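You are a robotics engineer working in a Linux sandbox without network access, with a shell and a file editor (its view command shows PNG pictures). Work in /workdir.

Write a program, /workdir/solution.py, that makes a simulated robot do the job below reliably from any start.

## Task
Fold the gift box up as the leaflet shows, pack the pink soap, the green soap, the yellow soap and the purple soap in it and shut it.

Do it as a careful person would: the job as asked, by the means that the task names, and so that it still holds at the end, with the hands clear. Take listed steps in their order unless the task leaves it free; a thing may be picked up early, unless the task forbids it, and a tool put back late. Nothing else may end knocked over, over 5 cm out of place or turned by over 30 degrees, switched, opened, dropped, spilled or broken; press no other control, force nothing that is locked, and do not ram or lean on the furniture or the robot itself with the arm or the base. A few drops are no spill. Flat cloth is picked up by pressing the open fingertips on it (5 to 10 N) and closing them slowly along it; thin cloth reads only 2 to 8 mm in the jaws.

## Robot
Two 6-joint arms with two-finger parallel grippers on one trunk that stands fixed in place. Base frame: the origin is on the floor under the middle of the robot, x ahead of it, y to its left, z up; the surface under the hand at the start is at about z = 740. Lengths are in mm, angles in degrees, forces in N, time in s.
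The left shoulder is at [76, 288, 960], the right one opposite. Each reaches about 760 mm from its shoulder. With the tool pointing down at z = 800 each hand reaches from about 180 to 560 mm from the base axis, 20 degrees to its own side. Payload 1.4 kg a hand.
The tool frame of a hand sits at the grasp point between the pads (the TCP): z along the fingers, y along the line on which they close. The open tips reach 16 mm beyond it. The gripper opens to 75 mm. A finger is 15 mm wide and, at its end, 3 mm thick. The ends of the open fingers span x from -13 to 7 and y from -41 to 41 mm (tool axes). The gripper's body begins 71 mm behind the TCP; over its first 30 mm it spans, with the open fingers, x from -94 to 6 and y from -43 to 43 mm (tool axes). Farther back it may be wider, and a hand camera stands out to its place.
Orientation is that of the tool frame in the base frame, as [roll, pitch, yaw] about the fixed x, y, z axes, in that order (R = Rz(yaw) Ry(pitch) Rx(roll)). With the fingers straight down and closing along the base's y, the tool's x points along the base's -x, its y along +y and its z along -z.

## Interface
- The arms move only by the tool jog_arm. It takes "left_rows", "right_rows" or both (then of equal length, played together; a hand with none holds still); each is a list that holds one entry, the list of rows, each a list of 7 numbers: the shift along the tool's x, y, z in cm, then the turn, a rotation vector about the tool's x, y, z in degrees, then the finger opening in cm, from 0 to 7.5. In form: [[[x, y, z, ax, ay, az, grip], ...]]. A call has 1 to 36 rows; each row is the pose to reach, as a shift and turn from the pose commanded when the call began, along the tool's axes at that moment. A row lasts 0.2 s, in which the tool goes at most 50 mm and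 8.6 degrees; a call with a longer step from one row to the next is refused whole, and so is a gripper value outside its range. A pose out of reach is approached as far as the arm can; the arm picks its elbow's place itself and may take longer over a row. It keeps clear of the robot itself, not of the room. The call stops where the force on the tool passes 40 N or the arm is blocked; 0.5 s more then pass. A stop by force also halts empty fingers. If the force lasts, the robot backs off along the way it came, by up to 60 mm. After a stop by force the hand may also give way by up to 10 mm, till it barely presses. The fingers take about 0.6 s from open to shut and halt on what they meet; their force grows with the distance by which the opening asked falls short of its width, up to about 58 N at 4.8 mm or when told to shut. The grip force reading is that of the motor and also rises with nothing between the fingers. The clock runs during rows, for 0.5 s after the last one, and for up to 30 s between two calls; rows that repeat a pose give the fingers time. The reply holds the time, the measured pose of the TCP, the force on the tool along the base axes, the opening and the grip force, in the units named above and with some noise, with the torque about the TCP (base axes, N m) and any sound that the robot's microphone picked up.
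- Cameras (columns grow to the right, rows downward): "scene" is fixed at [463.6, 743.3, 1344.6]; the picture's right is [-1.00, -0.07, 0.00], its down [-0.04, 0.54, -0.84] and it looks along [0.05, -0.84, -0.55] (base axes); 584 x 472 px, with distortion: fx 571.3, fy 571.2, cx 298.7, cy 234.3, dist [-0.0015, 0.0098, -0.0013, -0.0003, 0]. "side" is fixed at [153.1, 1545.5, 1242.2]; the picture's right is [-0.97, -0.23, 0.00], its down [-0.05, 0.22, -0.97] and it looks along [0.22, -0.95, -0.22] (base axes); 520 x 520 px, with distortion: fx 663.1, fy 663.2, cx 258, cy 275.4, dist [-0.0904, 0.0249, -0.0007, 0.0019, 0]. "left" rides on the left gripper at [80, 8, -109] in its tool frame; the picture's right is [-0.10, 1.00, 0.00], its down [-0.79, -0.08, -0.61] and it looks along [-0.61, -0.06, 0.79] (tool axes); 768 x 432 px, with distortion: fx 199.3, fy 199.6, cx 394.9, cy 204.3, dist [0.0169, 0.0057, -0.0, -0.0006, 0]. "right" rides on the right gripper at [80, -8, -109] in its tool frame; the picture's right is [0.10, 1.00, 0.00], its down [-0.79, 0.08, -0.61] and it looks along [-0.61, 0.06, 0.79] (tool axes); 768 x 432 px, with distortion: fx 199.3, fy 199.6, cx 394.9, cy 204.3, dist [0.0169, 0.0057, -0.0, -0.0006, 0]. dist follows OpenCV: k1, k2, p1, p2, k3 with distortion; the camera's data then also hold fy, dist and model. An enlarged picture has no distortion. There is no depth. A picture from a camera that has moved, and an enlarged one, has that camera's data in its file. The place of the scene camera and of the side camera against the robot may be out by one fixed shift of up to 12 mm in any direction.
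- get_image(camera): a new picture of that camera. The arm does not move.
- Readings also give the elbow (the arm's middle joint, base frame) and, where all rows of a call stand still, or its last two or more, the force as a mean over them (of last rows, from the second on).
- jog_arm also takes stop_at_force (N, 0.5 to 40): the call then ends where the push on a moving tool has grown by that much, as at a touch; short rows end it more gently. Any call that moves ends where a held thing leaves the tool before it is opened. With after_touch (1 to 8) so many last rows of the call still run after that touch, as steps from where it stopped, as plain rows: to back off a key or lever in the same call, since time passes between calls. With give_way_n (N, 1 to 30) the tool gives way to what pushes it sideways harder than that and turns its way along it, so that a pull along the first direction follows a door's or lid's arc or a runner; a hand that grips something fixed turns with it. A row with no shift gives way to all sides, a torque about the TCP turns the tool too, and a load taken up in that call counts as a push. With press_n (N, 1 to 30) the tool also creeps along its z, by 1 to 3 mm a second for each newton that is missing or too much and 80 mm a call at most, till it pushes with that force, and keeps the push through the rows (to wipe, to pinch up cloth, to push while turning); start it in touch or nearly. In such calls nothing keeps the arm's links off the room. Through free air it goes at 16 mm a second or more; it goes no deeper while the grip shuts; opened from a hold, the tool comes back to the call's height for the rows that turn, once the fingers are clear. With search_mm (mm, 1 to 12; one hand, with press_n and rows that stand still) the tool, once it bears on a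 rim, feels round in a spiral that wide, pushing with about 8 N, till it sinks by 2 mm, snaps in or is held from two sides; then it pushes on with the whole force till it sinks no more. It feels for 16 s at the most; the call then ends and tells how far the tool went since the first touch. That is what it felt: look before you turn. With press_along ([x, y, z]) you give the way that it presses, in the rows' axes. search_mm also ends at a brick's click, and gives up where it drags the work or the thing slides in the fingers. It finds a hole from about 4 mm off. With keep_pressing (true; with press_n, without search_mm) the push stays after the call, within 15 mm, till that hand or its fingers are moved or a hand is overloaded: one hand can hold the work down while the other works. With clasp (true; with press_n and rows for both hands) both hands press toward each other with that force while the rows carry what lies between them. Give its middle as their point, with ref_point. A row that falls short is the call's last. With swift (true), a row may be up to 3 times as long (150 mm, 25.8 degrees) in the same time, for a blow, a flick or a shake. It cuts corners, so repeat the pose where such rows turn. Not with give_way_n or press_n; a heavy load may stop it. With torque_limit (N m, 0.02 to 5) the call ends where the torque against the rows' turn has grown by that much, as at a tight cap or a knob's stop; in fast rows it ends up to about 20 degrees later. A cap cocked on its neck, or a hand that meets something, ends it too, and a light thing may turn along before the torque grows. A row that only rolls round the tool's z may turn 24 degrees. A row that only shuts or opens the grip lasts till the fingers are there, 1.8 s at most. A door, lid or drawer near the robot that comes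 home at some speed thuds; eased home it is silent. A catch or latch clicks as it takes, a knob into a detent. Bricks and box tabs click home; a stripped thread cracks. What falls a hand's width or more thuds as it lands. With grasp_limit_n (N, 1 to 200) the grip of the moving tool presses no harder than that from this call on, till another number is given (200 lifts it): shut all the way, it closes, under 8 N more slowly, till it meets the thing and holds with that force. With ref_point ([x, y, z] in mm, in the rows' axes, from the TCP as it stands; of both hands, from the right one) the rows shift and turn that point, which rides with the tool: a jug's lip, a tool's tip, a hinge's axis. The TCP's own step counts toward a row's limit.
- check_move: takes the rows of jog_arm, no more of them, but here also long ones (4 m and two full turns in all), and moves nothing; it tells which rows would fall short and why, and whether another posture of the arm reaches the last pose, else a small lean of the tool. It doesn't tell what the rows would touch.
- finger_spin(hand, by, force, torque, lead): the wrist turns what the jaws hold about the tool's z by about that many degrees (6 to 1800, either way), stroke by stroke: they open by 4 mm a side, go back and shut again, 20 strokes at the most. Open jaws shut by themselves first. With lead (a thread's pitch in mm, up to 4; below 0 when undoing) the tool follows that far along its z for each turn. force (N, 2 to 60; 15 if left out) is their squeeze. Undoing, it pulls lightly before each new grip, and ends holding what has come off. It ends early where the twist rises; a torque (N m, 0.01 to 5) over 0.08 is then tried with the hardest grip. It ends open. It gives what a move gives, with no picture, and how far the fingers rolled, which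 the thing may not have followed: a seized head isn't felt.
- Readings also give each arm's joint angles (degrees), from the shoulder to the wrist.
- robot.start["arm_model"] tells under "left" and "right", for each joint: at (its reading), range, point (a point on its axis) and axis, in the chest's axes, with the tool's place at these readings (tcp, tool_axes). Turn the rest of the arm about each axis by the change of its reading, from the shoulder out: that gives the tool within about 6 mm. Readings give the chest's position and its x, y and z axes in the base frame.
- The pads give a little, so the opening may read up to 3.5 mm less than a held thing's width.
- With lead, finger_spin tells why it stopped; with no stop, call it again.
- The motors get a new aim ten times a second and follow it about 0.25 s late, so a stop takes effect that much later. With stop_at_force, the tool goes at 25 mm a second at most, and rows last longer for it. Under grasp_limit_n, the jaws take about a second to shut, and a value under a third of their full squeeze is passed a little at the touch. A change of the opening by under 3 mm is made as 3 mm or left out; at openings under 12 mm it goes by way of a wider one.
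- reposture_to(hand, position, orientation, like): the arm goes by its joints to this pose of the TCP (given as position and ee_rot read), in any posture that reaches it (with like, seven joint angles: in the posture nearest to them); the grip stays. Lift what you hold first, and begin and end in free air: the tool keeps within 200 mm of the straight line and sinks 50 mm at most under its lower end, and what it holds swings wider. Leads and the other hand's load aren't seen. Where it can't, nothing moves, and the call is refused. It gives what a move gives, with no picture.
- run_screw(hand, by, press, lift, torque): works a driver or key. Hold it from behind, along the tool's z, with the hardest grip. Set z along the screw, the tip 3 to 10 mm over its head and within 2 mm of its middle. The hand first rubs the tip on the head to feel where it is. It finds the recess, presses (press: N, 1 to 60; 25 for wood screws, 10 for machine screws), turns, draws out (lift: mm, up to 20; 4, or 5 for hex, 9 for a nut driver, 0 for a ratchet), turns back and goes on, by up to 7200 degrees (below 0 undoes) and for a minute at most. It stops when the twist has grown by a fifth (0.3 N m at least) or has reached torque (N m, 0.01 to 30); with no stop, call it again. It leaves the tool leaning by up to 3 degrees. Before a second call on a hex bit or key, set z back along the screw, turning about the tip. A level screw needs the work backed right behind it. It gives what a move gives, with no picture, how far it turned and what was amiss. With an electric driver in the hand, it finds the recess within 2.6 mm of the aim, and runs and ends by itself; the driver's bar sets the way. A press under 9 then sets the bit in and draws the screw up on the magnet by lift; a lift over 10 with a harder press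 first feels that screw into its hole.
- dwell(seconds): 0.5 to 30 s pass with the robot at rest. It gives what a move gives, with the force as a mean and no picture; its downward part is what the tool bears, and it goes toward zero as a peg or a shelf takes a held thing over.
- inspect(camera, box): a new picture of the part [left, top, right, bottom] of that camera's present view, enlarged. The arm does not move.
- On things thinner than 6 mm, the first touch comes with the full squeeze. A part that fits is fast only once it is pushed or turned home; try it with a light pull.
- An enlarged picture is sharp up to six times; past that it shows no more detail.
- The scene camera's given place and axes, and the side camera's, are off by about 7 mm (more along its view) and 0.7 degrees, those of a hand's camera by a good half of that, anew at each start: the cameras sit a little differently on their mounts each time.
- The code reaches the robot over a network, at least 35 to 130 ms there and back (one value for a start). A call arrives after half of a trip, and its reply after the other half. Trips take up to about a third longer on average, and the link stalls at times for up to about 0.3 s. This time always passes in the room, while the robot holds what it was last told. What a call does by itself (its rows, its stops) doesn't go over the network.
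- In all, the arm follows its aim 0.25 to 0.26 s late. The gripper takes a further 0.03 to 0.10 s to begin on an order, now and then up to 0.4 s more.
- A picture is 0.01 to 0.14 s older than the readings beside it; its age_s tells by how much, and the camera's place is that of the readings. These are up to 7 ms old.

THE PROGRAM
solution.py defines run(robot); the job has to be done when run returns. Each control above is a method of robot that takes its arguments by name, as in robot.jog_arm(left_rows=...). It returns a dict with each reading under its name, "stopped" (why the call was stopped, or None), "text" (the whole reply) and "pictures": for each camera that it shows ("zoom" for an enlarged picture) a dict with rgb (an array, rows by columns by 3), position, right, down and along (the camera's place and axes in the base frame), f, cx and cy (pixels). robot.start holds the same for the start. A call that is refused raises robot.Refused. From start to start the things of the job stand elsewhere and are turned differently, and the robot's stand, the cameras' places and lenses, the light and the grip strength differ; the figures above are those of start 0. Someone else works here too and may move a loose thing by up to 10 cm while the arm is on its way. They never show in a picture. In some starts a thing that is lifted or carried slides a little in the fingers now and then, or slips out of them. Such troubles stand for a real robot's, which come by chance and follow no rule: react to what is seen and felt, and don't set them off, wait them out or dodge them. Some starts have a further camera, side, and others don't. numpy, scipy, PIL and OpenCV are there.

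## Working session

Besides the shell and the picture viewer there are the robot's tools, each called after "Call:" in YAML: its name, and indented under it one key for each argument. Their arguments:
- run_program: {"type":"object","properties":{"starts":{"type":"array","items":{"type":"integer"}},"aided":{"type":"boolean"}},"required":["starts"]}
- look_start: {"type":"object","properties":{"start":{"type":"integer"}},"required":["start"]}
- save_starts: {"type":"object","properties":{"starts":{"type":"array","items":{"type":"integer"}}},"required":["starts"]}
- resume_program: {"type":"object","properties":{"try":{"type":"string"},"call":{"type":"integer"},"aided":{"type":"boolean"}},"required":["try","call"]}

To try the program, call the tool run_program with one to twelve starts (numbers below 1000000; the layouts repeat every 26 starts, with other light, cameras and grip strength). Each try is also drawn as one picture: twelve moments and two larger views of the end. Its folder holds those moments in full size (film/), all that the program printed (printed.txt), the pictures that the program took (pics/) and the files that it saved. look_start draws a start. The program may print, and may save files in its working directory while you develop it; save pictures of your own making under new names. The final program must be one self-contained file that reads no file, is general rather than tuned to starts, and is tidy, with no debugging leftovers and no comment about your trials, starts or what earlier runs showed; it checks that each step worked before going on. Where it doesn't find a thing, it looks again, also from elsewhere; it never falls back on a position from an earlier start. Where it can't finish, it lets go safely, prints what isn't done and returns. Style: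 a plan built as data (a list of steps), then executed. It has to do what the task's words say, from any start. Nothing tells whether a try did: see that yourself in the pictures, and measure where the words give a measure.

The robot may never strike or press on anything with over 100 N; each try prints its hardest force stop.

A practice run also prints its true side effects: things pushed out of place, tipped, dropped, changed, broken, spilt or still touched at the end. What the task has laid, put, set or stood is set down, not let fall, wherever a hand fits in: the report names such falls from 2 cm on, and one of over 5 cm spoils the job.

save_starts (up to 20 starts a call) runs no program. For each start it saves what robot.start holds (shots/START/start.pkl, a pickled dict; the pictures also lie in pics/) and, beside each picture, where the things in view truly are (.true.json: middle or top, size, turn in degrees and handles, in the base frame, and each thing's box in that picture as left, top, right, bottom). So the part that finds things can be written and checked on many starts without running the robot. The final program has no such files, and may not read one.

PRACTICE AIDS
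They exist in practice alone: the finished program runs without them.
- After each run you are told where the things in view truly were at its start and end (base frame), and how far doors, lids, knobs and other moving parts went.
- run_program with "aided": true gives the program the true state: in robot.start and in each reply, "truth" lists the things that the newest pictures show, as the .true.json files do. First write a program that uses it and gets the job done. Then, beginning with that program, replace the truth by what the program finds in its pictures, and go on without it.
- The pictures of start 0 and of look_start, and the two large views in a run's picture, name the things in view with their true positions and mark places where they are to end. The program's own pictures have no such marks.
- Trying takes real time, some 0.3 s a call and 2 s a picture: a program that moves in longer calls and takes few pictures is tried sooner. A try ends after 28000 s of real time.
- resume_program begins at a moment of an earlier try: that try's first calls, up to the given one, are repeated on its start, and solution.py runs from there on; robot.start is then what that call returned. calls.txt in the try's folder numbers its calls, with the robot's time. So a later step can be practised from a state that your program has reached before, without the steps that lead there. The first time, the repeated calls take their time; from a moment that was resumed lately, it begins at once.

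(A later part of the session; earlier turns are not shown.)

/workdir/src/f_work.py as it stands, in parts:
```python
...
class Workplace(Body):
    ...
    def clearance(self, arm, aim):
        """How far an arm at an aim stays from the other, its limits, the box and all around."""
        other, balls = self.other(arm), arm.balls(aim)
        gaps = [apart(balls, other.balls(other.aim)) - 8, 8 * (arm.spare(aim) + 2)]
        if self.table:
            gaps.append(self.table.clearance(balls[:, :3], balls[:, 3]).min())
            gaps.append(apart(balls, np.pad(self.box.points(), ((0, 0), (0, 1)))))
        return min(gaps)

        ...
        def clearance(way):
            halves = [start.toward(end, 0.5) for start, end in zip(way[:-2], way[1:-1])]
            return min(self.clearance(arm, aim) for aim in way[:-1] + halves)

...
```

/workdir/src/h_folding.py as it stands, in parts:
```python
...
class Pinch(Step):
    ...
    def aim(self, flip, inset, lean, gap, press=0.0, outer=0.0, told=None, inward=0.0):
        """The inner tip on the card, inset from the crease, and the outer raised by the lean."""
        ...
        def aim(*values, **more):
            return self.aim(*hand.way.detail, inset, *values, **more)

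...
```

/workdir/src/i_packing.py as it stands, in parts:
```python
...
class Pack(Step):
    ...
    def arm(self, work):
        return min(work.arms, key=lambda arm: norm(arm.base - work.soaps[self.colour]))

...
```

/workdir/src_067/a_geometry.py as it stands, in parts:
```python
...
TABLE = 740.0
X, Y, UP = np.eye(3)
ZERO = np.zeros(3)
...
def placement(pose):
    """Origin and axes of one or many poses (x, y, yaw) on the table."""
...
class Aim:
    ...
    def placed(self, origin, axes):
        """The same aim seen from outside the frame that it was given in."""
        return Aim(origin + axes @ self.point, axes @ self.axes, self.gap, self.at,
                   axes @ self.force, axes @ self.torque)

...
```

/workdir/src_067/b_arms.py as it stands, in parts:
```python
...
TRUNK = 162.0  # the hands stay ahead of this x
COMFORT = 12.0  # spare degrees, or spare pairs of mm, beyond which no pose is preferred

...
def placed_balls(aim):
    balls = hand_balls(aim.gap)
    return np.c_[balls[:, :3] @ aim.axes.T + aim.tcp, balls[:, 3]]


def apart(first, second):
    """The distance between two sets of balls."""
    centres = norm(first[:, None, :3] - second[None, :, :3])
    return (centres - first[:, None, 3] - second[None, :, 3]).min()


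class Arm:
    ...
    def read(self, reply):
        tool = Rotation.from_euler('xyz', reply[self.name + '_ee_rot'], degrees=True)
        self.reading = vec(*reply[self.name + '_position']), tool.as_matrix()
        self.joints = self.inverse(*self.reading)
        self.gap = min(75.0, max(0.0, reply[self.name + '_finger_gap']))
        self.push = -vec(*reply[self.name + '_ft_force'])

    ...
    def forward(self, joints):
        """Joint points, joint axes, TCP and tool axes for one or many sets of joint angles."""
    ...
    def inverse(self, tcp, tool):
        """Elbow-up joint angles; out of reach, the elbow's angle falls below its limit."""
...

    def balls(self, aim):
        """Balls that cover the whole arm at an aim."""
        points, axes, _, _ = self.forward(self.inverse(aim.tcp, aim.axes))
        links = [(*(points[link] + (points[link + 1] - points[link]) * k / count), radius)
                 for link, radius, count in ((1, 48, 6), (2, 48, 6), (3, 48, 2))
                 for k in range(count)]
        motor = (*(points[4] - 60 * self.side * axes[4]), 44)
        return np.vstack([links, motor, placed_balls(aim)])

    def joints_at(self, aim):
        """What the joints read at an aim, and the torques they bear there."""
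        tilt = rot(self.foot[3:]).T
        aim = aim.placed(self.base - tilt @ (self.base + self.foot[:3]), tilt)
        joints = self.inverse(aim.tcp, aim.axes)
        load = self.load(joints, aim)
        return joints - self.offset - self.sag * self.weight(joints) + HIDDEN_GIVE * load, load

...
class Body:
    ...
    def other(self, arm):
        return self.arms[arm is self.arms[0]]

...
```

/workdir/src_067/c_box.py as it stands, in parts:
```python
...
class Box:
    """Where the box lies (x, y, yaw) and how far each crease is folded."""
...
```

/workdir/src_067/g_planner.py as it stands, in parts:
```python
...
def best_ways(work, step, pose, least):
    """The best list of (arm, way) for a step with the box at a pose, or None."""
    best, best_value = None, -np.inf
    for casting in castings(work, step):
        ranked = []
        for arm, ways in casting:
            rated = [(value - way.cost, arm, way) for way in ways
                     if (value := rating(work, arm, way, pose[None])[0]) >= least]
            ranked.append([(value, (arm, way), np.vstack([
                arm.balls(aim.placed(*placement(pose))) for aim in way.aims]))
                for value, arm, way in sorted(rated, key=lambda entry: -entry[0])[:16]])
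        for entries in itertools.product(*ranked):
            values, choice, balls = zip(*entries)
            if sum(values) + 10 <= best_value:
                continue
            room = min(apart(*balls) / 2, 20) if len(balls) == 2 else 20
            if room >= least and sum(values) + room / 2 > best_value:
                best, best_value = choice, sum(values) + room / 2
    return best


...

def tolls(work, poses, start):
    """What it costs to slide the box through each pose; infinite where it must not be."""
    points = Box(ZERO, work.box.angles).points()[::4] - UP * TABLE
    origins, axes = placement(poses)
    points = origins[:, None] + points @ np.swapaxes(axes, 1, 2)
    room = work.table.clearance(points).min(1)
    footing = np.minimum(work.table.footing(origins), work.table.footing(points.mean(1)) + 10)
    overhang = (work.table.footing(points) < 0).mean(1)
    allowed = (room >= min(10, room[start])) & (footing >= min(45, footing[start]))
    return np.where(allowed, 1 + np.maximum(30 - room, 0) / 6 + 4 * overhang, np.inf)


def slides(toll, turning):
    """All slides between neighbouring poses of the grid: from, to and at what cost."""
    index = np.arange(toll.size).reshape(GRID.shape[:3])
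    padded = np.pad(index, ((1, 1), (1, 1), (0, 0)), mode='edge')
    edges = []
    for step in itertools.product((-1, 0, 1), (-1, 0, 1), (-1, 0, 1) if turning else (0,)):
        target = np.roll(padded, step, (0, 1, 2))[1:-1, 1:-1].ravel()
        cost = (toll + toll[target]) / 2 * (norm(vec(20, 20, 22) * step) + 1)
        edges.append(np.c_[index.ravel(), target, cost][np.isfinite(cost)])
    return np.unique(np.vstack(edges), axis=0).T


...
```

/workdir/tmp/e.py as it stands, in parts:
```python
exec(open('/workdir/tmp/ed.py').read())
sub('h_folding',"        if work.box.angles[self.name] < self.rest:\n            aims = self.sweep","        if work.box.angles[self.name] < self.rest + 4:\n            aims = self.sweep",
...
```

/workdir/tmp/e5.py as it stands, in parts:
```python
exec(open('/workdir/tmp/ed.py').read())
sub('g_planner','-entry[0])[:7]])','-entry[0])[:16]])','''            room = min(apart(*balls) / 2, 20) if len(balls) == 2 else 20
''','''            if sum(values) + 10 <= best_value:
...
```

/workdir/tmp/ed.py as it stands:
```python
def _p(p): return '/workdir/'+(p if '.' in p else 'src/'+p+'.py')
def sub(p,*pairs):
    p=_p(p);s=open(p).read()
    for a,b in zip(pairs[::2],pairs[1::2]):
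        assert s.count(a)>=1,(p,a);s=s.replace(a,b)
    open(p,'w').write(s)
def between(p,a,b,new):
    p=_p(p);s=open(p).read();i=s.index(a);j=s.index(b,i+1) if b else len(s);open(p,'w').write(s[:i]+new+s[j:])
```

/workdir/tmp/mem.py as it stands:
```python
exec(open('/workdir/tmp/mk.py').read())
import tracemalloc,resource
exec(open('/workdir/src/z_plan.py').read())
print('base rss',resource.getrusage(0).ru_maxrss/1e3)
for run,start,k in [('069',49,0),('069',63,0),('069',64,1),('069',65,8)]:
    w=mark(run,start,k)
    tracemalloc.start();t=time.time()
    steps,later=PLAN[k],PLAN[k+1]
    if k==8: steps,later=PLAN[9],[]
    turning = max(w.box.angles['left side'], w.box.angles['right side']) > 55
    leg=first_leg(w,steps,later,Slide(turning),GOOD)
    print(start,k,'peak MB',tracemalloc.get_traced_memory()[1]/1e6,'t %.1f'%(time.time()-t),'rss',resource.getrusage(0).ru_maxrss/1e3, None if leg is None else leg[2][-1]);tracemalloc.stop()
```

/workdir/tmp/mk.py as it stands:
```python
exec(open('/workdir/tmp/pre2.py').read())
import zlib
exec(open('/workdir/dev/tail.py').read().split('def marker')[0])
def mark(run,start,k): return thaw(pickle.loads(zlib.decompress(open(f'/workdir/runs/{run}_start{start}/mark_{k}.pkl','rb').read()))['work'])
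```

View /workdir/runs/069_start64/pics/000_side.png

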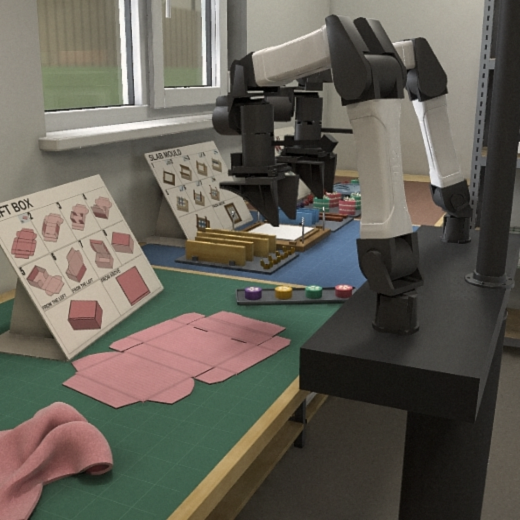

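```bash
cd /workdir && cat src/d_vision.py; cat mockall; cat dev/mock.py | head -80
```

```text
# ---------------------------------------------------------------- seeing the box

EVERY_EDGE = np.ones(len(EDGE_PANEL), bool)
CORNERS = np.vstack(OUTLINES)
CORNER_PANEL = np.repeat(np.arange(len(NAMES)), [len(outline) for outline in OUTLINES])
CORNER_STARTS = np.cumsum([len(outline) for outline in OUTLINES])[:-1]
COARSE, FINE = (30, 20, 12, 8, 5, 3, 2), (10, 7, 5, 3, 2)  # how far off edges are sought, in turn
SHRINK = 3  # silhouettes are compared in pictures this much smaller


def camera_pose(picture):
    u, _, v = np.linalg.svd(np.stack([picture[key] for key in ('right', 'down', 'along')], 1))
    return vec(*picture['position']), u @ v


def sample(image, pixels, outside=0):
    grid = np.asarray(pixels, np.float32)
    values = cv2.remap(image, grid.reshape(-1, 1, 2) if grid.ndim == 2 else grid, None,
                       cv2.INTER_LINEAR, borderValue=outside)
    return values.reshape(grid.shape[:-1] + image.shape[2:])


class Camera:
    """A pinhole camera at a place in the base frame."""

    def __init__(self, picture, eye, axes):
        self.eye, self.axes = eye, axes
        self.focal = picture['f']
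        self.centre = vec(picture['cx'], picture['cy'])
        self.size = vec(*picture['rgb'].shape[1::-1])

    def depth(self, points):
        return (points - self.eye) @ self.axes[:, 2]

    def pixels(self, points):
        local = (points - self.eye) @ self.axes
        flat = local[..., :2] / np.maximum(local[..., 2:], 10)
        return np.clip(flat * self.focal + self.centre, -9000, 9000)

    def covers(self, points):
        pixels = self.pixels(points)
        return (self.depth(points) > 20) & ((pixels > 2) & (pixels < self.size - 3)).all(-1)

    def sees(self, points, balls):
        """Which points lie in the picture and behind none of the balls."""
        rays, middles = points - self.eye, balls[:, :3] - self.eye
        along = rays / norm(rays)[:, None] @ middles.T
        behind = (along > 0) & (norm(middles) ** 2 - along ** 2 < (balls[:, 3] + 5) ** 2)
        behind &= (norm(middles) > 1.5 * balls[:, 3]) & (along < norm(rays)[:, None])
        return self.covers(points) & ~behind.any(1)

    def on_level(self, pixels, height):
        """Where the rays through some pixels meet a level plane."""
        rays = (pixels - self.centre) / self.focal @ self.axes[:, :2].T + self.axes[:, 2]
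        return self.eye + rays * (height - self.eye[2]) / np.minimum(rays[..., 2:], -1e-3)


class View(Camera):
    """An enlarged picture with the robot masked out.

    slack is by how many mm and degrees its camera may lie off the given place.
    """

    def __init__(self, picture, eye, axes, balls, slack):
        super().__init__(picture, eye, axes)
        self.slack = np.repeat(slack, 3)
        self.rgb = cv2.GaussianBlur(picture['rgb'].astype(np.float32), (0, 0), 0.7)
        self.clear = (picture['rgb'].max(2) > 0).astype(np.float32)
        self.mask_out(balls)
        red, green, blue = np.moveaxis(self.rgb, 2, 0)
        glare = np.clip((red - 232) / 16, 0, 1) * np.clip((blue - green + 6) / 5, 0, 1)
        red = red + glare * np.maximum(1.22 * green - red, 0)
        level = cv2.blur(cv2.dilate(red, np.ones((9, 9), np.uint8)), (5, 5)) + 25
        self.shades = np.dstack([np.maximum((red - green) / level, -0.06), red / level,
                                 cv2.erode(self.clear, np.ones((3, 3), np.uint8))])
        pink = (red - green - np.maximum(green - blue, 0)) / (red + 25)
        self.pink = cv2.resize(np.clip((pink - 0.06) / 0.06, -1, 1) * self.clear, None,
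                               fx=1 / SHRINK, fy=1 / SHRINK, interpolation=cv2.INTER_AREA)

    def mask_out(self, balls):
        turn = np.radians(np.arange(0, 360, 30))[:, None]
        for *middle, radius in balls:
            ray = middle - self.eye
            if norm(ray) > 1.5 * radius and self.depth(vec(*middle)) > -radius / 2:
                x, y, _ = tool_axes(ray, self.axes @ vec(0.8, 0.6, 0)).T
                rim = self.pixels(middle + (1.1 * radius + 3) * (np.cos(turn) * x + np.sin(turn) * y))
                cv2.fillConvexPoly(self.clear, cv2.convexHull(rim.astype(np.int32)), 0)

    def silhouette(self, panels):
        axes, origins = panels
        corners = np.einsum('nij,nj->ni', axes[CORNER_PANEL], CORNERS) + origins[CORNER_PANEL]
        pixels = np.rint(((self.pixels(corners) + 0.5) / SHRINK - 0.5) * 8).astype(np.int32)
        mask = np.zeros(self.pink.shape, np.uint8)
        for outline in np.split(pixels, CORNER_STARTS):
            cv2.fillPoly(mask, [outline], 1, shift=3)
        return mask

    def overlap(self, panels):
        """The pink less the other area within the box's outline, in units of 150 square mm."""
        pixel = SHRINK * (self.eye[2] - TABLE) / max(0.5, -self.axes[2, 2]) / self.focal
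        return self.pink[self.silhouette(panels) > 0].sum() * pixel ** 2 / 150

    def hidden(self, panels, points, own):
        axes, origins = panels
        eye = np.einsum('kji,kj->ki', axes, self.eye - origins)[:, None]
        rays = (points - self.eye) @ axes
        part = (np.sign(eye[..., 2]) * CARD / 2 - eye[..., 2]) / (rays[..., 2] + 1e-9)
        panel = np.arange(len(NAMES))[:, None]
        covers = panel_at(eye + rays * part[..., None]) == panel
        before = (part > 0) & (part < 1 - 2.5 / norm(points - self.eye))
        return (covers & before & (panel != own)).any(0)

    def edges(self, panels, chosen, reach, steps):
        """Look for the chosen edges of the box within `reach` mm of where they should be.

        For each edge point in sight this gives its index, its place, the direction across it,
        the pixels per mm there, and how far off and how clearly an edge shows.
        """
        axes, origins = panels
        height = ((self.eye - origins) * axes[:, :, 2]).sum(1)
        face = np.sign(height)
        crease = EDGE_NEIGHBOUR >= 0
        index = np.flatnonzero(chosen & (~crease | (face[EDGE_PANEL] < face[EDGE_NEIGHBOUR])))
        panel = EDGE_PANEL[index]
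        flat = EDGE_POINT[index] + EDGE_OUT[index] * crease[index, None] * 0.8
        flat[:, 2] = face[panel] * CARD / 2
        points = np.einsum('nij,nj->ni', axes[panel], flat) + origins[panel]
        out = np.einsum('nij,nj->ni', axes[panel], EDGE_OUT[index])
        across = np.cross(points - self.eye, np.cross(axes[panel, :, 2], out))
        across *= (np.sign((across * out).sum(1)) / norm(across))[:, None]
        pixels, normals = self.pixels(points), across @ self.axes[:, :2] / self.focal
        scale = 1 / (np.maximum(self.depth(points), 1) * norm(normals) + 1e-9)
        normals /= norm(normals)[:, None] + 1e-9
        keep = self.covers(points) & (abs(height[panel]) > 0.12 * norm(points - self.eye))
        if keep.any():
            keep[keep] = sample(self.clear, pixels[keep]) > 0.99
            keep[keep] = ~self.hidden(panels, points[keep], panel[keep])
        if reach > 7 and keep.any():
            beyond = pixels[keep, None] + (normals * scale[:, None])[keep, None] * [[6], [reach]]
            keep[keep] = ~sample(self.silhouette(panels), beyond / SHRINK).any(1)
        if not keep.any():
            return None
        pixels, normals, scale = pixels[keep, None], normals[keep, None], scale[keep]
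        span = np.maximum(reach * scale, 1.5)[:, None]
        places = np.linspace(-1, 1, 2 * steps + 1)
        half = np.maximum(1.0, span / steps)
        inner, outer = (sample(self.shades, pixels + normals * (span * places + d)[..., None])
                        for d in (-half, half))
        fall = inner - outer
        strength = np.maximum(fall[..., 0], 0.35 * abs(fall[..., 1]))
        strength *= (inner[..., 0] > 0.06) & (np.minimum(inner[..., 2], outer[..., 2]) > 0.99)
        best = (strength * (1 - 0.15 * places ** 2)).argmax(1)
        clarity = np.minimum(strength[np.arange(len(best)), best] / 0.11, 1)
        return index[keep], points[keep], across[keep], scale, places[best] * span[:, 0] / scale, clarity


def likeness(box, views, chosen=EVERY_EDGE):
    """How well the pictures bear a box out, by its outline and by the chosen edges."""
    panels, total = box.panels(), 0.0
    for view in views:
        total += view.overlap(panels)
        found = view.edges(panels, chosen, 1.6, 2) if chosen.any() else None
        if found:
            total += (found[-1] - 0.4).sum()
    return total


def support(box, views):
    """For each panel, how many of its edge points should be in sight and how many show."""
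    due, shown = np.zeros((2, len(NAMES)))
    for view in views:
        found = view.edges(box.panels(), EVERY_EDGE, 1.6, 3)
        if found:
            np.add.at(due, EDGE_PANEL[found[0]], 1)
            np.add.at(shown, EDGE_PANEL[found[0]], found[-1] > 0.55)
    return due, shown


def climbed(value, start, scale):
    """The nearest maximum of a function of three numbers, by steps that begin at their scale."""
    moves = np.vstack([np.diag(scale), -np.diag(scale)])
    best, step = value(start), 1.0
    while step > 0.1:
        values = [value(start + move * step) for move in moves]
        if max(values) > best:
            start, best = start + moves[np.argmax(values)] * step, max(values)
        else:
            step /= 2
    return start


def slid(box, views):
    """Slide and turn a box until its outline covers the most pink."""
    def value(pose):
        moved = Box(pose, box.angles)
        return likeness(moved, views, ~EVERY_EDGE) - 0.1 * moved.distance(box)

    return Box(climbed(value, box.pose, [24, 24, 9.6]), box.angles)


def swivel(view, box):
    """Turn the camera of a view until the box's outline covers the most pink."""
    axes, panels = view.axes, box.panels()

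    def value(turn):
        view.axes = axes @ rot(turn)
        return view.pink[view.silhouette(panels) > 0].sum() - 3 * norm(turn)

    view.axes = axes @ rot(climbed(value, ZERO, [3, 3, 3]))


def searched(angles, views):
    """The likeliest places of a box anywhere on the table."""
    boxes = [Box(vec(*pose), angles) for pose in itertools.product(
        range(260, 720, 65), range(-150, 450, 65), range(-180, 180, 30))]
    boxes.sort(key=lambda box: -likeness(box, views, ~EVERY_EDGE))
    boxes = [slid(box, views) for box in boxes[:10]]
    return sorted(boxes, key=lambda box: -likeness(box, views, ~EVERY_EDGE))


def edges_of(names):
    """The edges that move with any of these creases."""
    return MOVED_BY[:, [INDEX[name] for name in names]].any(1)[EDGE_PANEL]


def refined(box, views, reaches, pose_slack=30.0, chosen=EVERY_EDGE):
    """Fit the box, and each camera within its slack, to the edges in the pictures.

    Creases that have never been folded stay flat. The cameras are moved in place.
    Also gives the information matrix of the last camera.
    """
    count = 3 + len(NAMES)
    slack = np.concatenate([[pose_slack] * 3, [5 if box.angles[name] else 1e-6 for name in NAMES],
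                            *(view.slack for view in views)])
    total = np.zeros(len(slack))
    for reach in reaches:
        axes, origins = panels = box.panels()
        hinge_axes = np.einsum('kij,kj->ki', axes, CREASE_AXES) * np.pi / 180
        hinges = np.einsum('kij,kj->ki', axes, CREASE_POINTS) + origins
        rows, misses, noises = [np.zeros((0, len(slack)))], [[]], [[]]
        for k, view in enumerate(views):
            found = view.edges(panels, chosen, reach, 14)
            if found:
                index, points, across, scale, miss, _ = (part[found[-1] > 0.5] for part in found)
                row = np.zeros((len(index), len(slack)))
                row[:, :2] = across[:, :2]
                row[:, 2] = np.cross(points - origins[0], across)[:, 2] * np.pi / 180
                swing = np.cross(hinge_axes, points[:, None] - hinges)
                row[:, 3:count] = (swing * across[:, None]).sum(2) * MOVED_BY[EDGE_PANEL[index]]
                row[:, count + 6 * k:][:, :6] = -np.c_[
                    across, np.cross(points - view.eye, across) * np.pi / 180]
                rows.append(row)
                misses.append(miss)
                noises.append(np.hypot(0.4 / scale, 0.2 + reach / 8))
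        rows, misses, noises = map(np.concatenate, (rows, misses, noises))
        change = np.zeros(len(slack))
        for width in (4, 2.5, 2):
            weights = 1 / (1 + ((misses - rows @ change) / noises / width) ** 2) ** 2 / noises ** 2 / 4
            information = rows.T @ (rows * weights[:, None])
            change = np.linalg.solve(information + np.diag(slack ** -2.0),
                                     rows.T @ (weights * misses) - total / slack ** 2)
        total += change
        box = Box(box.pose + change[:3], {name: box.angles[name] and box.angles[name] + turn
                                          for name, turn in zip(NAMES, change[3:])})
        for view, shift in zip(views, change[count:].reshape(-1, 6)):
            view.eye, view.axes = view.eye + shift[:3], rot(shift[3:]) @ view.axes
    return box, information[-6:, -6:]


def any_angle(name):
    """All the folds that one crease may have."""
    return [{name: angle} for angle in np.arange(1, 131, 3.0)]


def swept(box, views, folds):
    """Try some folds in turn. Also tells by how much the best beats all unlike it."""
    names, angles = list(folds[0]), np.array([list(fold.values()) for fold in folds])
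    values = np.array([likeness(box.bent(fold), views, edges_of(names)) for fold in folds])
    values -= np.minimum(abs(angles - [box.angles[name] for name in names]).max(1) / 12, 3)
    best = values.argmax()
    return box.bent(folds[best]), values[best] - values[abs(angles - angles[best]).max(1) > 14].max()


def tracked(box, views, loose):
    """Fit the box anew, with one out of each loose list of folds.

    Also tells by how much these folds beat the others; that is below 0 if nothing fits.
    """
    steady = ~edges_of([name for folds in loose for name in folds[0]])
    cameras = [(view.eye, view.axes) for view in views]
    for start, reaches in ((box, FINE), (slid(box, views), COARSE)):
        for view, camera in zip(views, cameras):
            view.eye, view.axes = camera
        found, _ = refined(start, views, reaches, chosen=steady)
        leads = []
        for folds in loose:
            found, lead = swept(found, views, folds)
            leads.append(lead)
        found, _ = refined(found, views, FINE[1:])
        due, shown = support(found, views)
        dev.fit = '%d %.2f %s' % (due.sum(), shown.sum() / max(1, due.sum()), np.round(leads).astype(int))  #D
        if shown.sum() > max(60, 0.55 * due.sum()):
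            return found, min(leads, default=np.inf)
    return box, -1
#!/bin/bash
cd /workdir; export OMP_NUM_THREADS=1 OPENBLAS_NUM_THREADS=1
L=${@:-$(seq 0 25)}; echo $L | tr ' ' '\n' | xargs -P2 -n1 python3 dev/mock.py > tmp/mock.txt 2>&1
grep -v "^[0-9]* (.*Sh[rl][rl] |" tmp/mock.txt | cut -c1-260; grep "Sh[rl][rl] |" tmp/mock.txt | sort -n | awk '{n=gsub(/>/,">"); printf "%s:%d ", $1, n}'
"""planning dry run with a kinematic robot: python3 dev/mock.py N..."""
exec(open('/workdir/tmp/pre2.py').read())
src=open('/workdir/src/z_plan.py').read();exec(src);ROLLED=LIDDED=()
class D(_D):
    def log(s,*a):
        if VERB and not str(a[0]).startswith('    '): print(*a)
CUR=[""];dev=D();VERB='-v' in sys.argv
def one(n):
    st=pickle.load(open(f'/workdir/shots/{n}/start.pkl','rb'))
    class Rob:
        start=st;rows=0
        def jog_arm(s,**k):
            r=dict(st,stopped=None,text='');s.rows+=max(len(v[0]) for n,v in k.items() if 'rows' in n)+3
            for a in w.arms:
                p,R=a.forward(a.joints_at(a.aim)[0])[2:];r[a.name+'_position']=p;r[a.name+'_ee_rot']=Rotation.from_matrix(R).as_euler('xyz',degrees=True);r[a.name+'_finger_gap']=(a.aim.gap or (8 if is_rolled(w.box) or "Roll" in CUR[0] else 6.5) if a.aim.force[2]>-19 and "Roll" in CUR[0] and abs(((a.aim.point-placement(w.box.pose)[0])@placement(w.box.pose)[1])[0])<60 else a.aim.gap or 6.5) if a.aim.gap<55 else 70
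            s.last=r;return r
        def dwell(s,seconds): return s.last
    w=Workplace(Rob());balls=np.vstack([a.balls(a.aim) for a in w.arms])
    V=[View(st['pictures'][c],*camera_pose(st['pictures'][c]),balls,sl) for c,sl in(('left',(10,3)),('right',(10,3)),('scene',(6,.6)))]
    b,_=refined(Box(vec(*TRUE[n]),FLAT),V,COARSE);w.box=b;w.table=Table(V,b);w.look=lambda *a,**k:True;w.settle=lambda a:None
    w.soaps={c:vec(*t['centre'][:2],SOAP_TOP) for c,t in zip(HUES,[t for t in json.load(open(f'/workdir/shots/{n}/pics/000_right.true.json'))['things'] if t['name']=='soap'])}
    def find(c):
        o,R=placement(w.box.pose);l=((w.soaps[c]-o)@R)[:2]
        if (abs(l)<[57,31]).all(): w.packed[c]=l
    w.find_soap=find;w.holds_soap=lambda a:True
    out=[];t0=time.time()
    try:
        for stage,later in zip(PLAN,PLAN[1:]+[[]]):
            for _ in range(30):
                steps=[s for s in stage if not s.done(w)]
                if not steps: break
                step,choice=next_move(w,steps,later);dev.log(step if type(step) is not Slide else 'slide',w.box.pose,'%.0f'%(time.time()-t0));CUR[0]=type(step).__name__;attempt(w,step,choice)
                if type(step) is Slide: out.append('>%d,%d,%d'%(*w.box.pose[:2],wrapped(w.box.pose[2])));continue
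                if type(step) is Pinch:
                    a=w.box.angles[step.name];w.box=w.box.bent({step.name:a+23 if a<40 else step.rest+5})
                    if a<40 and not step.done(w): continue
                if type(step) is Roll: w.clicks=2;w.box=w.box.bent({'left back ear':78})
                if type(step) is Pack: out.append(step.colour[:2]+'%d,%d'%tuple(w.packed[step.colour]));continue
                out.append(type(step).__name__[:2]+''.join(a.name[0] for a,_ in choice))
            else: raise Stuck('loop')
    except (Setback,Stuck) as e:
        if VERB: import traceback;traceback.print_exc();tb=e.__traceback__;exec('while tb.tb_next: tb=tb.tb_next',globals(),d:={'tb':tb});L=d['tb'].tb_frame.f_locals;print({k:v for k,v in L.items() if k in('free','before','room','part')},[(round(o[0])) for o in L.get('options',[])])
        out.append('FAIL %s: %s'%(steps[0],e))
    print(n,TRUE[n],' '.join(out),'| %.0fs cpu %.0fs robot'%(time.time()-t0,w.robot.rows*.2),flush=True)
for n in sys.argv[1:]:
    if n.isdigit(): one(int(n))
```

```bash
cd /workdir && cp -r src src_069 && cat > tmp/e1.py <<'E'
exec(open('/workdir/tmp/ed.py').read())
between('b_arms','    def balls(self, aim):','    def joints_at','''    def balls(self, aim, padding=0):
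        """Balls that cover the whole arm at an aim; those of its links may be padded."""
        points, axes, _, _ = self.forward(self.inverse(aim.tcp, aim.axes))
        links = [(*(points[link] + (points[link + 1] - points[link]) * k / count), 48 + padding)
                 for link, count in ((1, 6), (2, 6), (3, 2)) for k in range(count)]
        housings = [(*points[2], 48 + 2.5 * padding), (*(points[4] - 60 * self.side * axes[4]), 44)]
        return np.vstack([links, housings, placed_balls(aim)])

''')
sub('b_arms',"COMFORT = 12.0","PADDING = 12.0  # the arms' links keep this much farther from each other\nCOMFORT = 12.0")
sub('f_work',"""        other, balls = self.other(arm), arm.balls(aim)
        gaps = [apart(balls, other.balls(other.aim)) - 8,""","""        other, balls = self.other(arm), arm.balls(aim, PADDING)
        gaps = [apart(balls, other.balls(other.aim, PADDING)) - 8,""")
sub('g_planner',"arm.balls(aim.placed(*placement(pose))) for","arm.balls(aim.placed(*placement(pose)), PADDING) for")
between('g_planner','def tolls(','def slides(','''def tolls(work, poses, start):
    """What it costs to slide the box through each pose; infinite where it must not be."""
    def measures(part):
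        origins, axes = placement(part)
        points = origins[:, None] + outline @ np.swapaxes(axes, 1, 2)
        footing = np.minimum(work.table.footing(origins), work.table.footing(points.mean(1)) + 10)
        return work.table.clearance(points).min(1), footing, (work.table.footing(points) < 0).mean(1)

    outline = Box(ZERO, work.box.angles).points()[::4] - UP * TABLE
    room, footing, overhang = np.hstack([measures(part) for part in np.array_split(poses, 20)])
    allowed = (room >= min(10, room[start])) & (footing >= min(45, footing[start]))
    return np.where(allowed, 1 + np.maximum(30 - room, 0) / 6 + 4 * overhang, np.inf)


''')
sub('dev/mock.py',"w.find_soap=find;","w.find_soap=find;w.spot_soaps=lambda *a:w.soaps;")
E
python3 tmp/e1.py; cp tmp/mock.txt tmp/mock_old.txt; python3 tmp/mem.py; (time ./mockall) 2>&1 | tail -20
```

```text
base rss 131.688
49 0 peak MB 44.227385 t 2.7 rss 242.632 [454.5 153.8 101.9]
63 0 peak MB 32.520258 t 2.2 rss 309.144 None
64 1 peak MB 44.141323 t 6.2 rss 309.164 [397.4 224.9 137.8]
65 8 peak MB 181.591307 t 5.2 rss 325.868 [359.7  75.6 171.5]
0:6 1:5 2:6 3:6 4:6 5:4 6:5 7:6 8:5 9:4 10:4 11:8 12:6 13:9 14:6 15:7 16:7 17:6 18:6 19:6 20:8 21:5 22:6 23:5 24:5 25:6 
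real	8m22.495s
user	16m13.123s
sys	0m5.162s
```

```bash
cd /workdir; sort -n tmp/mock.txt | cut -c1-250 | head -26; grep "Sh[rl][rl] |" tmp/mock_old.txt | sort -n | awk '{n=gsub(/>/,">"); printf "%s:%d ", $1, n}'
```

```text
0 (457, 23, 77) >461,71,77 Pil >401,211,-42 Pil Earl Earl Earl >481,171,-12 Earl Frrl >381,91,-12 Rorl Lol Pil >501,91,57 Pil Pil >481,11,27 Earl Barl pi-40,-16 gr-15,21 ye16,-16 pu41,21 Shrl | 38s cpu 898s robot
1 (432, 251, 0) Pil >432,214,129 Pil Ealr Ealr >432,194,-10 Earl Earl Frrl >352,94,-20 Rorl Lol Pil >532,154,69 Pil Pil >392,94,9 Earl Barl pi-40,-17 gr-15,22 ye16,-17 pu41,21 Shrl | 39s cpu 867s robot
2 (391, 85, -64) Pil >403,204,136 Pil Ealr Ealr Ealr >443,224,-173 Ealr >403,224,26 Frrl >363,144,-3 Rorl Lol Pil >483,104,56 Pil Pil >423,44,16 Earl Barl pi-40,-16 gr-15,21 ye17,-17 pu40,22 Shrl | 35s cpu 886s robot
3 (444, 163, 23) Pil >430,195,132 Pil Ealr Ealr Ealr >470,175,162 Ealr >410,155,-157 Frlr >370,155,-137 Rolr Lol >290,255,-97 Pil Pil >330,115,-7 Pil Earl Barl pi-39,-16 gr-15,22 ye17,-17 pu41,21 Shrl | 33s cpu 855s robot
4 (421, 198, 48) Pil >428,228,128 Pil Ealr Ealr >448,188,38 Earl >368,228,-11 Earl Frrl >408,148,-131 Rolr Lol >288,248,-101 Pil Pil >348,128,-1 Pil Earl Barl pi-39,-17 gr-16,22 ye16,-17 pu41,21 Shrl | 35s cpu 873s robot
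5 (440, 179, -9) Pil >441,191,120 Pil Ealr Ealr >421,111,20 Earl Earl Frrl Rorl Lol Pil >481,51,50 Pil Pil >421,51,10 Earl Barl pi-39,-17 gr-16,21 ye16,-16 pu41,21 Shrl | 32s cpu 851s robot
6 (402, 166, 21) Pil >445,327,101 Pil >425,147,1 Earl Earl Earl >385,147,-8 Earl Frrl Rorl Lol Pil >505,147,61 Pil Pil >405,47,11 Earl Barl pi-39,-17 gr-16,22 ye16,-16 pu40,21 Shrl | 36s cpu 852s robot
7 (490, 179, -90) Pil >437,217,-109 Pil Ealr >397,217,-39 Earl Earl >437,217,10 Earl Frrl >377,137,-9 Rorl Lol Pil >517,117,60 Pil Pil >357,137,0 Earl Barl pi-40,-17 gr-15,21 ye17,-17 pu40,21 Shrl | 43s cpu 881s robot
8 (437, 77, -89) Pil >406,132,-168 Pil Ealr Ealr Ealr >386,132,171 Ealr Frlr >406,152,-148 Rolr Lol >286,252,-98 Pil Pil >346,92,-8 Pil Earl Barl pi-39,-17 gr-16,22 ye17,-16 pu40,21 Shrl | 38s cpu 842s robot
9 (417, 64, 5) Pil >439,82,65 Pil Earl >399,102,-4 Earl Earl Earl Frrl Rorl Lol Pil >479,102,55 Pil Pil >439,22,15 Earl Barl pi-40,-16 gr-16,22 ye17,-17 pu41,22 Shrl | 34s cpu 847s robot
10 (470, 127, 79) Pil >399,101,18 Pil Earl Earl Earl >379,61,-1 Earl Frrl Rorl Lol Pil >479,1,48 Pil Pil >439,1,18 Earl Barl pi-40,-16 gr-16,22 ye16,-16 pu41,21 Shrl | 33s cpu 832s robot
11 (577, 180, 41) >477,182,41 Pil >457,182,81 Pil >457,182,-18 Earl Earl Earl >437,182,-48 Earl Frrl >417,62,-38 Rorl Lol >597,262,81 Pil Pil >477,82,11 Pil >417,102,-8 Earl Barl pi-40,-16 gr-15,22 ye16,-17 pu40,22 Shrl | 41s cpu 887s robot
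12 (432, 240, -13) Pil >417,201,127 Pil Ealr Ealr >417,201,137 Ealr >357,221,-12 Earl Frrl >357,141,-12 Rorl Lol Pil >517,161,67 Pil Pil >337,121,-2 Earl Barl pi-39,-16 gr-16,22 ye16,-16 pu41,22 Shrl | 34s cpu 881s robot
13 (454, 32, 5) >421,143,5 Pil >421,203,135 Pil Ealr Ealr Ealr >441,83,175 Ealr Frlr >421,83,-144 Rolr Lol >501,63,135 Pir Pir >381,63,175 Pir Ealr >381,123,175 Balr pi-39,-17 >381,43,-144 gr-15,21 ye16,-16 pu40,21 >361,83,165 Shlr | 54s cpu 937s rob
14 (505, 203, 132) >431,198,132 Pil >391,198,-47 Pil Earl Earl >431,158,-7 Earl Earl Frrl >371,98,-17 Rorl Lol Pil >491,78,52 Pil Pil >391,58,12 Earl Barl pi-39,-17 gr-15,21 ye17,-17 pu40,22 Shrl | 35s cpu 883s robot
15 (499, 68, -8) >423,131,-8 Pil >423,191,131 Pil Ealr Ealr Ealr >463,171,161 Ealr >443,131,-148 Frlr Rolr Lol >483,131,141 Pir Pir >463,71,31 Pil >423,31,11 Earl Barl pi-39,-17 gr-15,22 ye17,-17 pu40,22 Shrl | 40s cpu 906s robot
16 (532, 185, -67) >451,178,-66 Pil >431,238,-126 Pil Ealr >431,178,-46 Earl Earl >471,198,-6 Earl Frrl >391,98,-16 Rorl Lol Pil >571,178,73 Pil Pil >391,118,-6 Earl Barl pi-40,-17 gr-16,22 ye17,-16 pu40,22 Shrl | 43s cpu 881s robot
17 (481, 248, 95) Pil >403,216,-45 Pil Earl Earl Earl >463,196,-5 Earl >463,236,-25 Frrl >383,196,24 Rorl Lol >543,196,74 Pil Pil Pil >363,116,4 Earl Barl pi-39,-17 gr-15,22 ye16,-17 pu40,22 Shrl | 41s cpu 884s robot
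18 (452, 226, 32) Pil >443,179,101 Pil Ealr Ealr >423,219,21 Earl >363,239,-8 Earl Frrl >423,179,-128 Rolr Lol >323,259,-108 Pil Pil >363,139,1 Pil Earl Barl pi-40,-17 gr-15,22 ye16,-17 pu41,22 Shrl | 34s cpu 875s robot
19 (477, 80, -42) >415,125,-41 Pil >415,145,-161 Pil Ealr Ealr Ealr >475,145,-41 Earl Frrl >395,105,-11 Rorl Lol Pil >475,25,48 Pil Pil >435,25,18 Earl Barl pi-40,-16 gr-15,22 ye16,-16 pu41,21 Shrl | 36s cpu 898s robot
20 (494, 29, -27) >416,126,-26 Pil >416,126,-156 Pil Ealr Ealr Ealr >396,86,173 Ealr Frlr >416,26,143 Rolr Lol Pir >516,-13,123 Pir Pir Ealr >436,66,163 Balr pi-40,-17 gr-16,21 ye17,-16 >376,86,-146 pu40,22 >376,46,173 Shlr | 46s cpu 923s robot
21 (415, 97, -96) Pil >419,205,133 Pil Ealr Ealr Ealr >479,205,-176 Ealr >439,125,-146 Frlr Rolr Lol >279,265,-96 Pil Pil >339,125,-6 Pil Earl Barl pi-39,-16 gr-15,21 ye17,-16 pu40,22 Shrl | 31s cpu 875s robot
22 (401, 130, -90) Pil >404,205,140 Pil Ealr Ealr Ealr >444,245,-169 Ealr >384,205,-29 Frrl >364,85,-19 Rorl Lol Pil >504,125,60 Pil Pil >404,85,10 Earl Barl pi-40,-16 gr-16,22 ye16,-16 pu41,21 Shrl | 35s cpu 898s robot
23 (475, 98, 102) >449,131,102 Pil >409,131,22 Pil Earl Earl Earl >349,131,-7 Earl Frrl Rorl Lol Pil >489,51,52 Pil Pil >449,-28,22 Earl Barl pi-40,-16 gr-15,21 ye17,-17 pu41,21 Shrl | 32s cpu 847s robot
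24 (502, 113, -23) >429,199,-22 Pil >429,199,127 Pil Ealr Ealr >429,159,7 Earl Earl Frrl Rorl Lol Pil >549,139,67 Pil Pil >489,19,17 Earl Barl pi-40,-16 gr-16,22 ye17,-17 pu41,21 Shrl | 30s cpu 862s robot
25 (475, 129, -21) >419,162,-21 Pil >419,162,-161 Pil Ealr Ealr Ealr >499,122,-51 Earl Frrl >379,82,-21 Rorl Lol Pil >479,2,48 Pil Pil >439,2,18 Earl Barl pi-40,-16 gr-15,22 ye17,-17 pu41,21 Shrl | 36s cpu 891s robot
0:6 1:5 2:6 3:6 4:6 5:4 6:5 7:6 8:5 9:4 10:4 11:8 12:5 13:9 14:6 15:7 16:7 17:6 18:6 19:6 20:8 21:5 22:6 23:5 24:6 25:6 
```

```bash
cd /workdir && awk '($1>=1212 && $1<=1275) || ($1>=1330 && $1<=1365)' runs/069_start64/log.txt | cut -c1-170; echo; awk '($1>=1185 && $1<=1225)' runs/069_start71/log.txt | cut -c1-170
```

```text
1214     spotted gr [ 328. -101.]
1219     settled right 2 [2.6 3.1 2.5]
1220     round lag [0.8 0.  0.4] z 750.1 F [-0.  0. -1.] g 58.0 tilt 21 soap-tip [-6.  3.] z 754 tilt 0
1223     gripped lag [1.2 0.8 1.7] z 748.8 F [ 0. -1. -0.] g 37.2 tilt 21 soap-tip [-6.  3.] z 754 tilt 0
1225   way right [] cost 0.1 rating [12.]
1228     TEXT stopped in row 9 (right hand): the held thing left the tool; the commanded pose is now the measured one
1228 SETBACK the arm stopped (stopped in row 9 (right hand): the held thing left the tool; the commanded pose is now the measured one)
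1236   look [295, 296, 297] 1045 0.78 [] [381.9 113.1   7.5]  err [-10.1   6.1   0.5] 
1236     spotted gr [337. -27.] pu [446. -33.] ye [387. -66.]
1236 == pack the green soap [381.9 113.1   7.5] real 1850
1236     spotted gr [337. -27.]
1244     spotted pi [-43. -15.] pu [444. -34.]
1244     spotted ye [385. -67.] pu [444. -34.]
1244     spotted gr [278.   3.] pi [-43. -14.]
1244 SETBACK the green soap is out of reach
1254   look [322, 323, 324] 1058 0.78 [] [382.1 113.    7.5]  err [-9.9  6.   0.5] 
1254     spotted gr [278.   7.]
1254 == pack the green soap [382.1 113.    7.5] real 1886
1254     spotted gr [278.   7.]
1262     spotted gr [278.   3.]
1264     settled left 1 [-0.7  0.   0.5]
1265     round lag [ 0.3 -0.2 -0.9] z 751.4 F [-0.  1. -3.] g 57.7 tilt 21 soap-tip [-1.  1.] z 750 tilt 0
1269     gripped lag [ 1.5 -1.5 -0.1] z 750.6 F [ 0. -1. -1.] g 37.2 tilt 21 soap-tip [-0. -1.] z 750 tilt 0
1270   way left [] cost 1.3 rating [12.]
1273   look [334, 335, 336] 966 0.78 [] [382.  112.9   7.4]  err [-10.    5.9   0.4] top:91 inner:89 fe-:90
1330     spotted pu [446. -35.]
1332     settled right 0 [ 0.7 -0.2  0.2]
1332     round lag [-1.9  0.2 -1. ] z 751.5 F [ 2.  1. -1.] g 58.0 tilt 21 soap-tip [-6.  1.] z 754 tilt 0
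1336     gripped lag [-0.3  1.1  2.4] z 748.1 F [-1. -1. -0.] g 37.2 tilt 21 soap-tip [-5.  2.] z 754 tilt 0
1337   way right [] cost 1.1 rating [12.]
1340     TEXT stopped in row 5 (right hand): the held thing left the tool; the commanded pose is now the measured one
1340 SETBACK the arm stopped (stopped in row 5 (right hand): the held thing left the tool; the commanded pose is now the measured one)
1348   look [362, 363, 364] 1065 0.79 [] [382.1 112.6   7.5]  err [-9.9  5.6  0.5] 
1348     spotted pu [441. -20.]
1348 == pack the purple soap [382.1 112.6   7.5] real 1997
1348     spotted pu [441. -20.]
1356     spotted pu [439. -23.]
1360     settled right 2 [ 1.2 -1.1  0.2]
1361     round lag [2.  0.7 0.5] z 750.0 F [ 5.  6. -0.] g 57.7 tilt 21 soap-tip [0. 1.] z 754 tilt 0
1364     gripped lag [2.3 1.4 2.9] z 747.6 F [-1. -0. -0.] g 37.2 tilt 21 soap-tip [-3.  1.] z 754 tilt 0

1189     spotted pi [ 378. -191.]
1192     settled right 1 [-0.1  0.2 -0.6]
1193     round lag [0.9 0.2 0.6] z 749.9 F [ 0.  1. -0.] g 58.0 tilt 21 soap-tip [-0.  5.] z 754 tilt 0
1196     gripped lag [0.5 0.7 1.5] z 749.0 F [ 0. -0. -1.] g 37.2 tilt 21 soap-tip [-0.  5.] z 754 tilt 0
1198   way right [] cost 0.1 rating [12.]
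1201     TEXT stopped in row 11 (right hand): the held thing left the tool; the commanded pose is now the measured one
1201 SETBACK the arm stopped (stopped in row 11 (right hand): the held thing left the tool; the commanded pose is now the measured one)
1208   look [336, 337, 338] 758 0.68 [] [449.9  22.1  18.9]  err [-0.1  1.1 -0.1] 
1208     spotted gr [ 446. -190.]
1208     spotted pi [ 369. -135.] gr [ 446. -190.]
1208 == pack the pink soap [449.9  22.1  18.9] real 1834
1208     spotted pi [ 369. -135.] gr [ 446. -190.]
1217     spotted pi [ 369. -135.]
1222     settled right 2 [2.7 0.9 1. ]
1223     round lag [-0.   0.8 -1.2] z 751.7 F [ 0. -1. -5.] g 58.0 tilt 21 soap-tip [1. 3.] z 757 tilt 29
```

```bash
cd /workdir && sed -n '/    def commands/,/^class Body/p' src/b_arms.py; sed -n '/^class Box/,$p' src/c_box.py; cat build.py; cat dev/tail.py
```

```text
    def commands(self, way, step, turn):
        """Poses to command, one a row, that take the hand through the aims of a way."""
        poses = []
        before, _ = self.joints_at(self.aim.unloaded())
        for goal in way:
            start = self.aim
            count = max(1, norm(goal.point - start.tcp - start.axes @ goal.at) / step,
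                        norm(rotation_vector(start.axes.T @ goal.axes)) / turn,
                        norm(goal.force - start.force) / 7,
                        abs(goal.gap - start.gap) / step / 1.2 if goal.gap else 0)
            for part in np.linspace(0, 1, int(np.ceil(count)) + 1)[1:]:
                aim = start.toward(goal, part)
                free, _ = self.joints_at(aim.unloaded())
                beyond = np.maximum(LIMITS[:, 0] - free, free - LIMITS[:, 1]).max()
                if beyond > (14 if aim.force.any() else 30):
                    raise Setback(f'a pose is out of reach of the {self.name} arm')
                self.heading = np.where(abs(free - before) > 0.03, np.sign(free - before),
                                        self.heading)
                before = free
                lead = self.load(free + self.offset, aim) * (SERVO_GIVE + HIDDEN_GIVE)
                (here, there), (tool, turned) = self.forward(np.stack([free, free + lead]))[2:]
                lead /= max(1, norm(there - here) / MAX_LEAD,
                            norm(rotation_vector(tool.T @ turned)) / MAX_TWIST)
                told = self.within_limits(free + lead + FRICTION * self.heading, aim.at)
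                poses.append((*self.forward(told)[2:], aim.gap))
            self.aim = goal
        return self.within_row_limits(poses)

    def within_row_limits(self, poses):
        rows = []
        tcp, tool = self.command
        for next_tcp, next_tool, gap in poses:
            turn = rotation_vector(tool.T @ next_tool)
            count = int(max(norm(next_tcp - tcp) / 47, norm(turn) / 8.2)) + 1
            rows += [(tcp + (next_tcp - tcp) * k / count, tool @ rot(turn * k / count), gap)
                     for k in range(1, count + 1)]
            tcp, tool = next_tcp, next_tool
        return rows


class Body:
class Box:
    """Where the box lies (x, y, yaw) and how far each crease is folded."""
    pose: np.ndarray
    angles: dict

    def bent(self, angles):
        return Box(self.pose, {**self.angles, **angles})

    def panels(self):
        origin, turn = placement(self.pose)
        axes, origins = folded(self.angles)
        return turn @ axes, origins @ turn.T + origin

    def points(self):
        """Points along all edges and over all faces."""
        axes, origins = self.panels()
        panel, flat = np.r_[EDGE_PANEL[::3], FACE_PANEL], np.r_[EDGE_POINT[::3], FACE_POINT]
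        return np.einsum('nij,nj->ni', axes[panel], flat) + origins[panel]

    def distance(self, other):
        """How far the card's farthest points lie from where they do at the other pose."""
        shift = self.pose - other.pose
        return norm(shift[:2]) + 3 * abs(wrapped(shift[2]))
#!/usr/bin/env python3
"""build.py final | build.py [-x dev/exp.py] [run mark]"""
import sys,glob,re,pickle,zlib,base64
a=sys.argv[1:];src=''.join(open(f).read() for f in sorted(glob.glob('/workdir/src/*.py')))
if a==['final']:
    out=''.join(l for l in src.splitlines(True) if not l.rstrip().endswith('#D'))
else:
    exp=''
    if a[:1]==['-x']: exp=open(a[1]).read();a=a[2:]
    res='RES=None\n'
    if a:
        raws=[]
        for run,mark in zip(a[::2],a[1::2]):
            d=(glob.glob('/workdir/runs/'+run) or glob.glob('/workdir/runs/'+run+'*'))[0];raw=open(f'{d}/mark_{mark}.pkl','rb').read();clock=pickle.loads(zlib.decompress(raw))['clock']
            raws.append(base64.b85encode(raw));print(d,[l.strip() for l in open(d+'/calls.txt') if abs(float(l.split()[1])-clock)<.25])
        res='RES=%r\n'%raws
    out=open('/workdir/dev/head.py').read()+res+src+open('/workdir/dev/tail.py').read()+exp
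open('/workdir/solution.py','w').write(out)


def freeze(x):
    if type(x).__name__ in('Arm','Aim','Box','Table','Workplace','Soap'): return ('OBJ',type(x).__name__,{k:freeze(v) for k,v in x.__dict__.items() if k not in('robot','room','tries','setbacks')})
    if type(x) in(list,): return [freeze(v) for v in x]
    if type(x) is dict: return {k:freeze(v) for k,v in x.items()}
    return x
def thaw(x):
    if type(x) is tuple and len(x)==3 and isinstance(x[0],str) and x[0]=='OBJ':
        o=object.__new__(globals()[x[1]]);o.__dict__.update({k:thaw(v) for k,v in x[2].items()})
        if x[1]=='Table': o.room=CELL*ndimage.distance_transform_edt(CELL*np.arange(70)>=o.height[...,None]).astype(np.float32)
        if x[1]=='Workplace': o.tries,o.setbacks=Counter(),Counter()
        return o
    if type(x) is list: return [thaw(v) for v in x]
    if type(x) is dict: return {k:thaw(v) for k,v in x.items()}
    return x
def marker(work,name):
    work.wait(.5);dev.log('MARK',name,dev.angles(work.box.angles))
    open(f'mark_{name}.pkl','wb').write(zlib.compress(pickle.dumps(dict(clock=dev.clock,work=freeze(work),stage=name,P=dev.P,A=dev.A))))
if RES:
    _run=run;_mark=marker;FULL=PLAN
    def marker(work,name):
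        if name>RES['stage']: g=work.__dict__.pop('get_ready',None);_mark(work,name)
    def run(robot):
        global RES,PLAN
        RES=min((pickle.loads(zlib.decompress(base64.b85decode(r))) for r in RES),key=lambda r:norm(r['work'][2]['arms'][0][2]['reading'][0]-robot.start['left_position'])+norm(r['work'][2]['arms'][1][2]['reading'][0]-robot.start['right_position'])+abs(r['clock']-robot.start['clock']))
        PLAN=[[]]*RES['stage']+PLAN[RES['stage']:];dev.P,dev.A=RES['P'],RES['A']
        def init(self,robot): self.__dict__.update(thaw(RES['work']).__dict__);self.robot=robot;self.get_ready=lambda:None
        Workplace.__init__=init;_run(robot)
```

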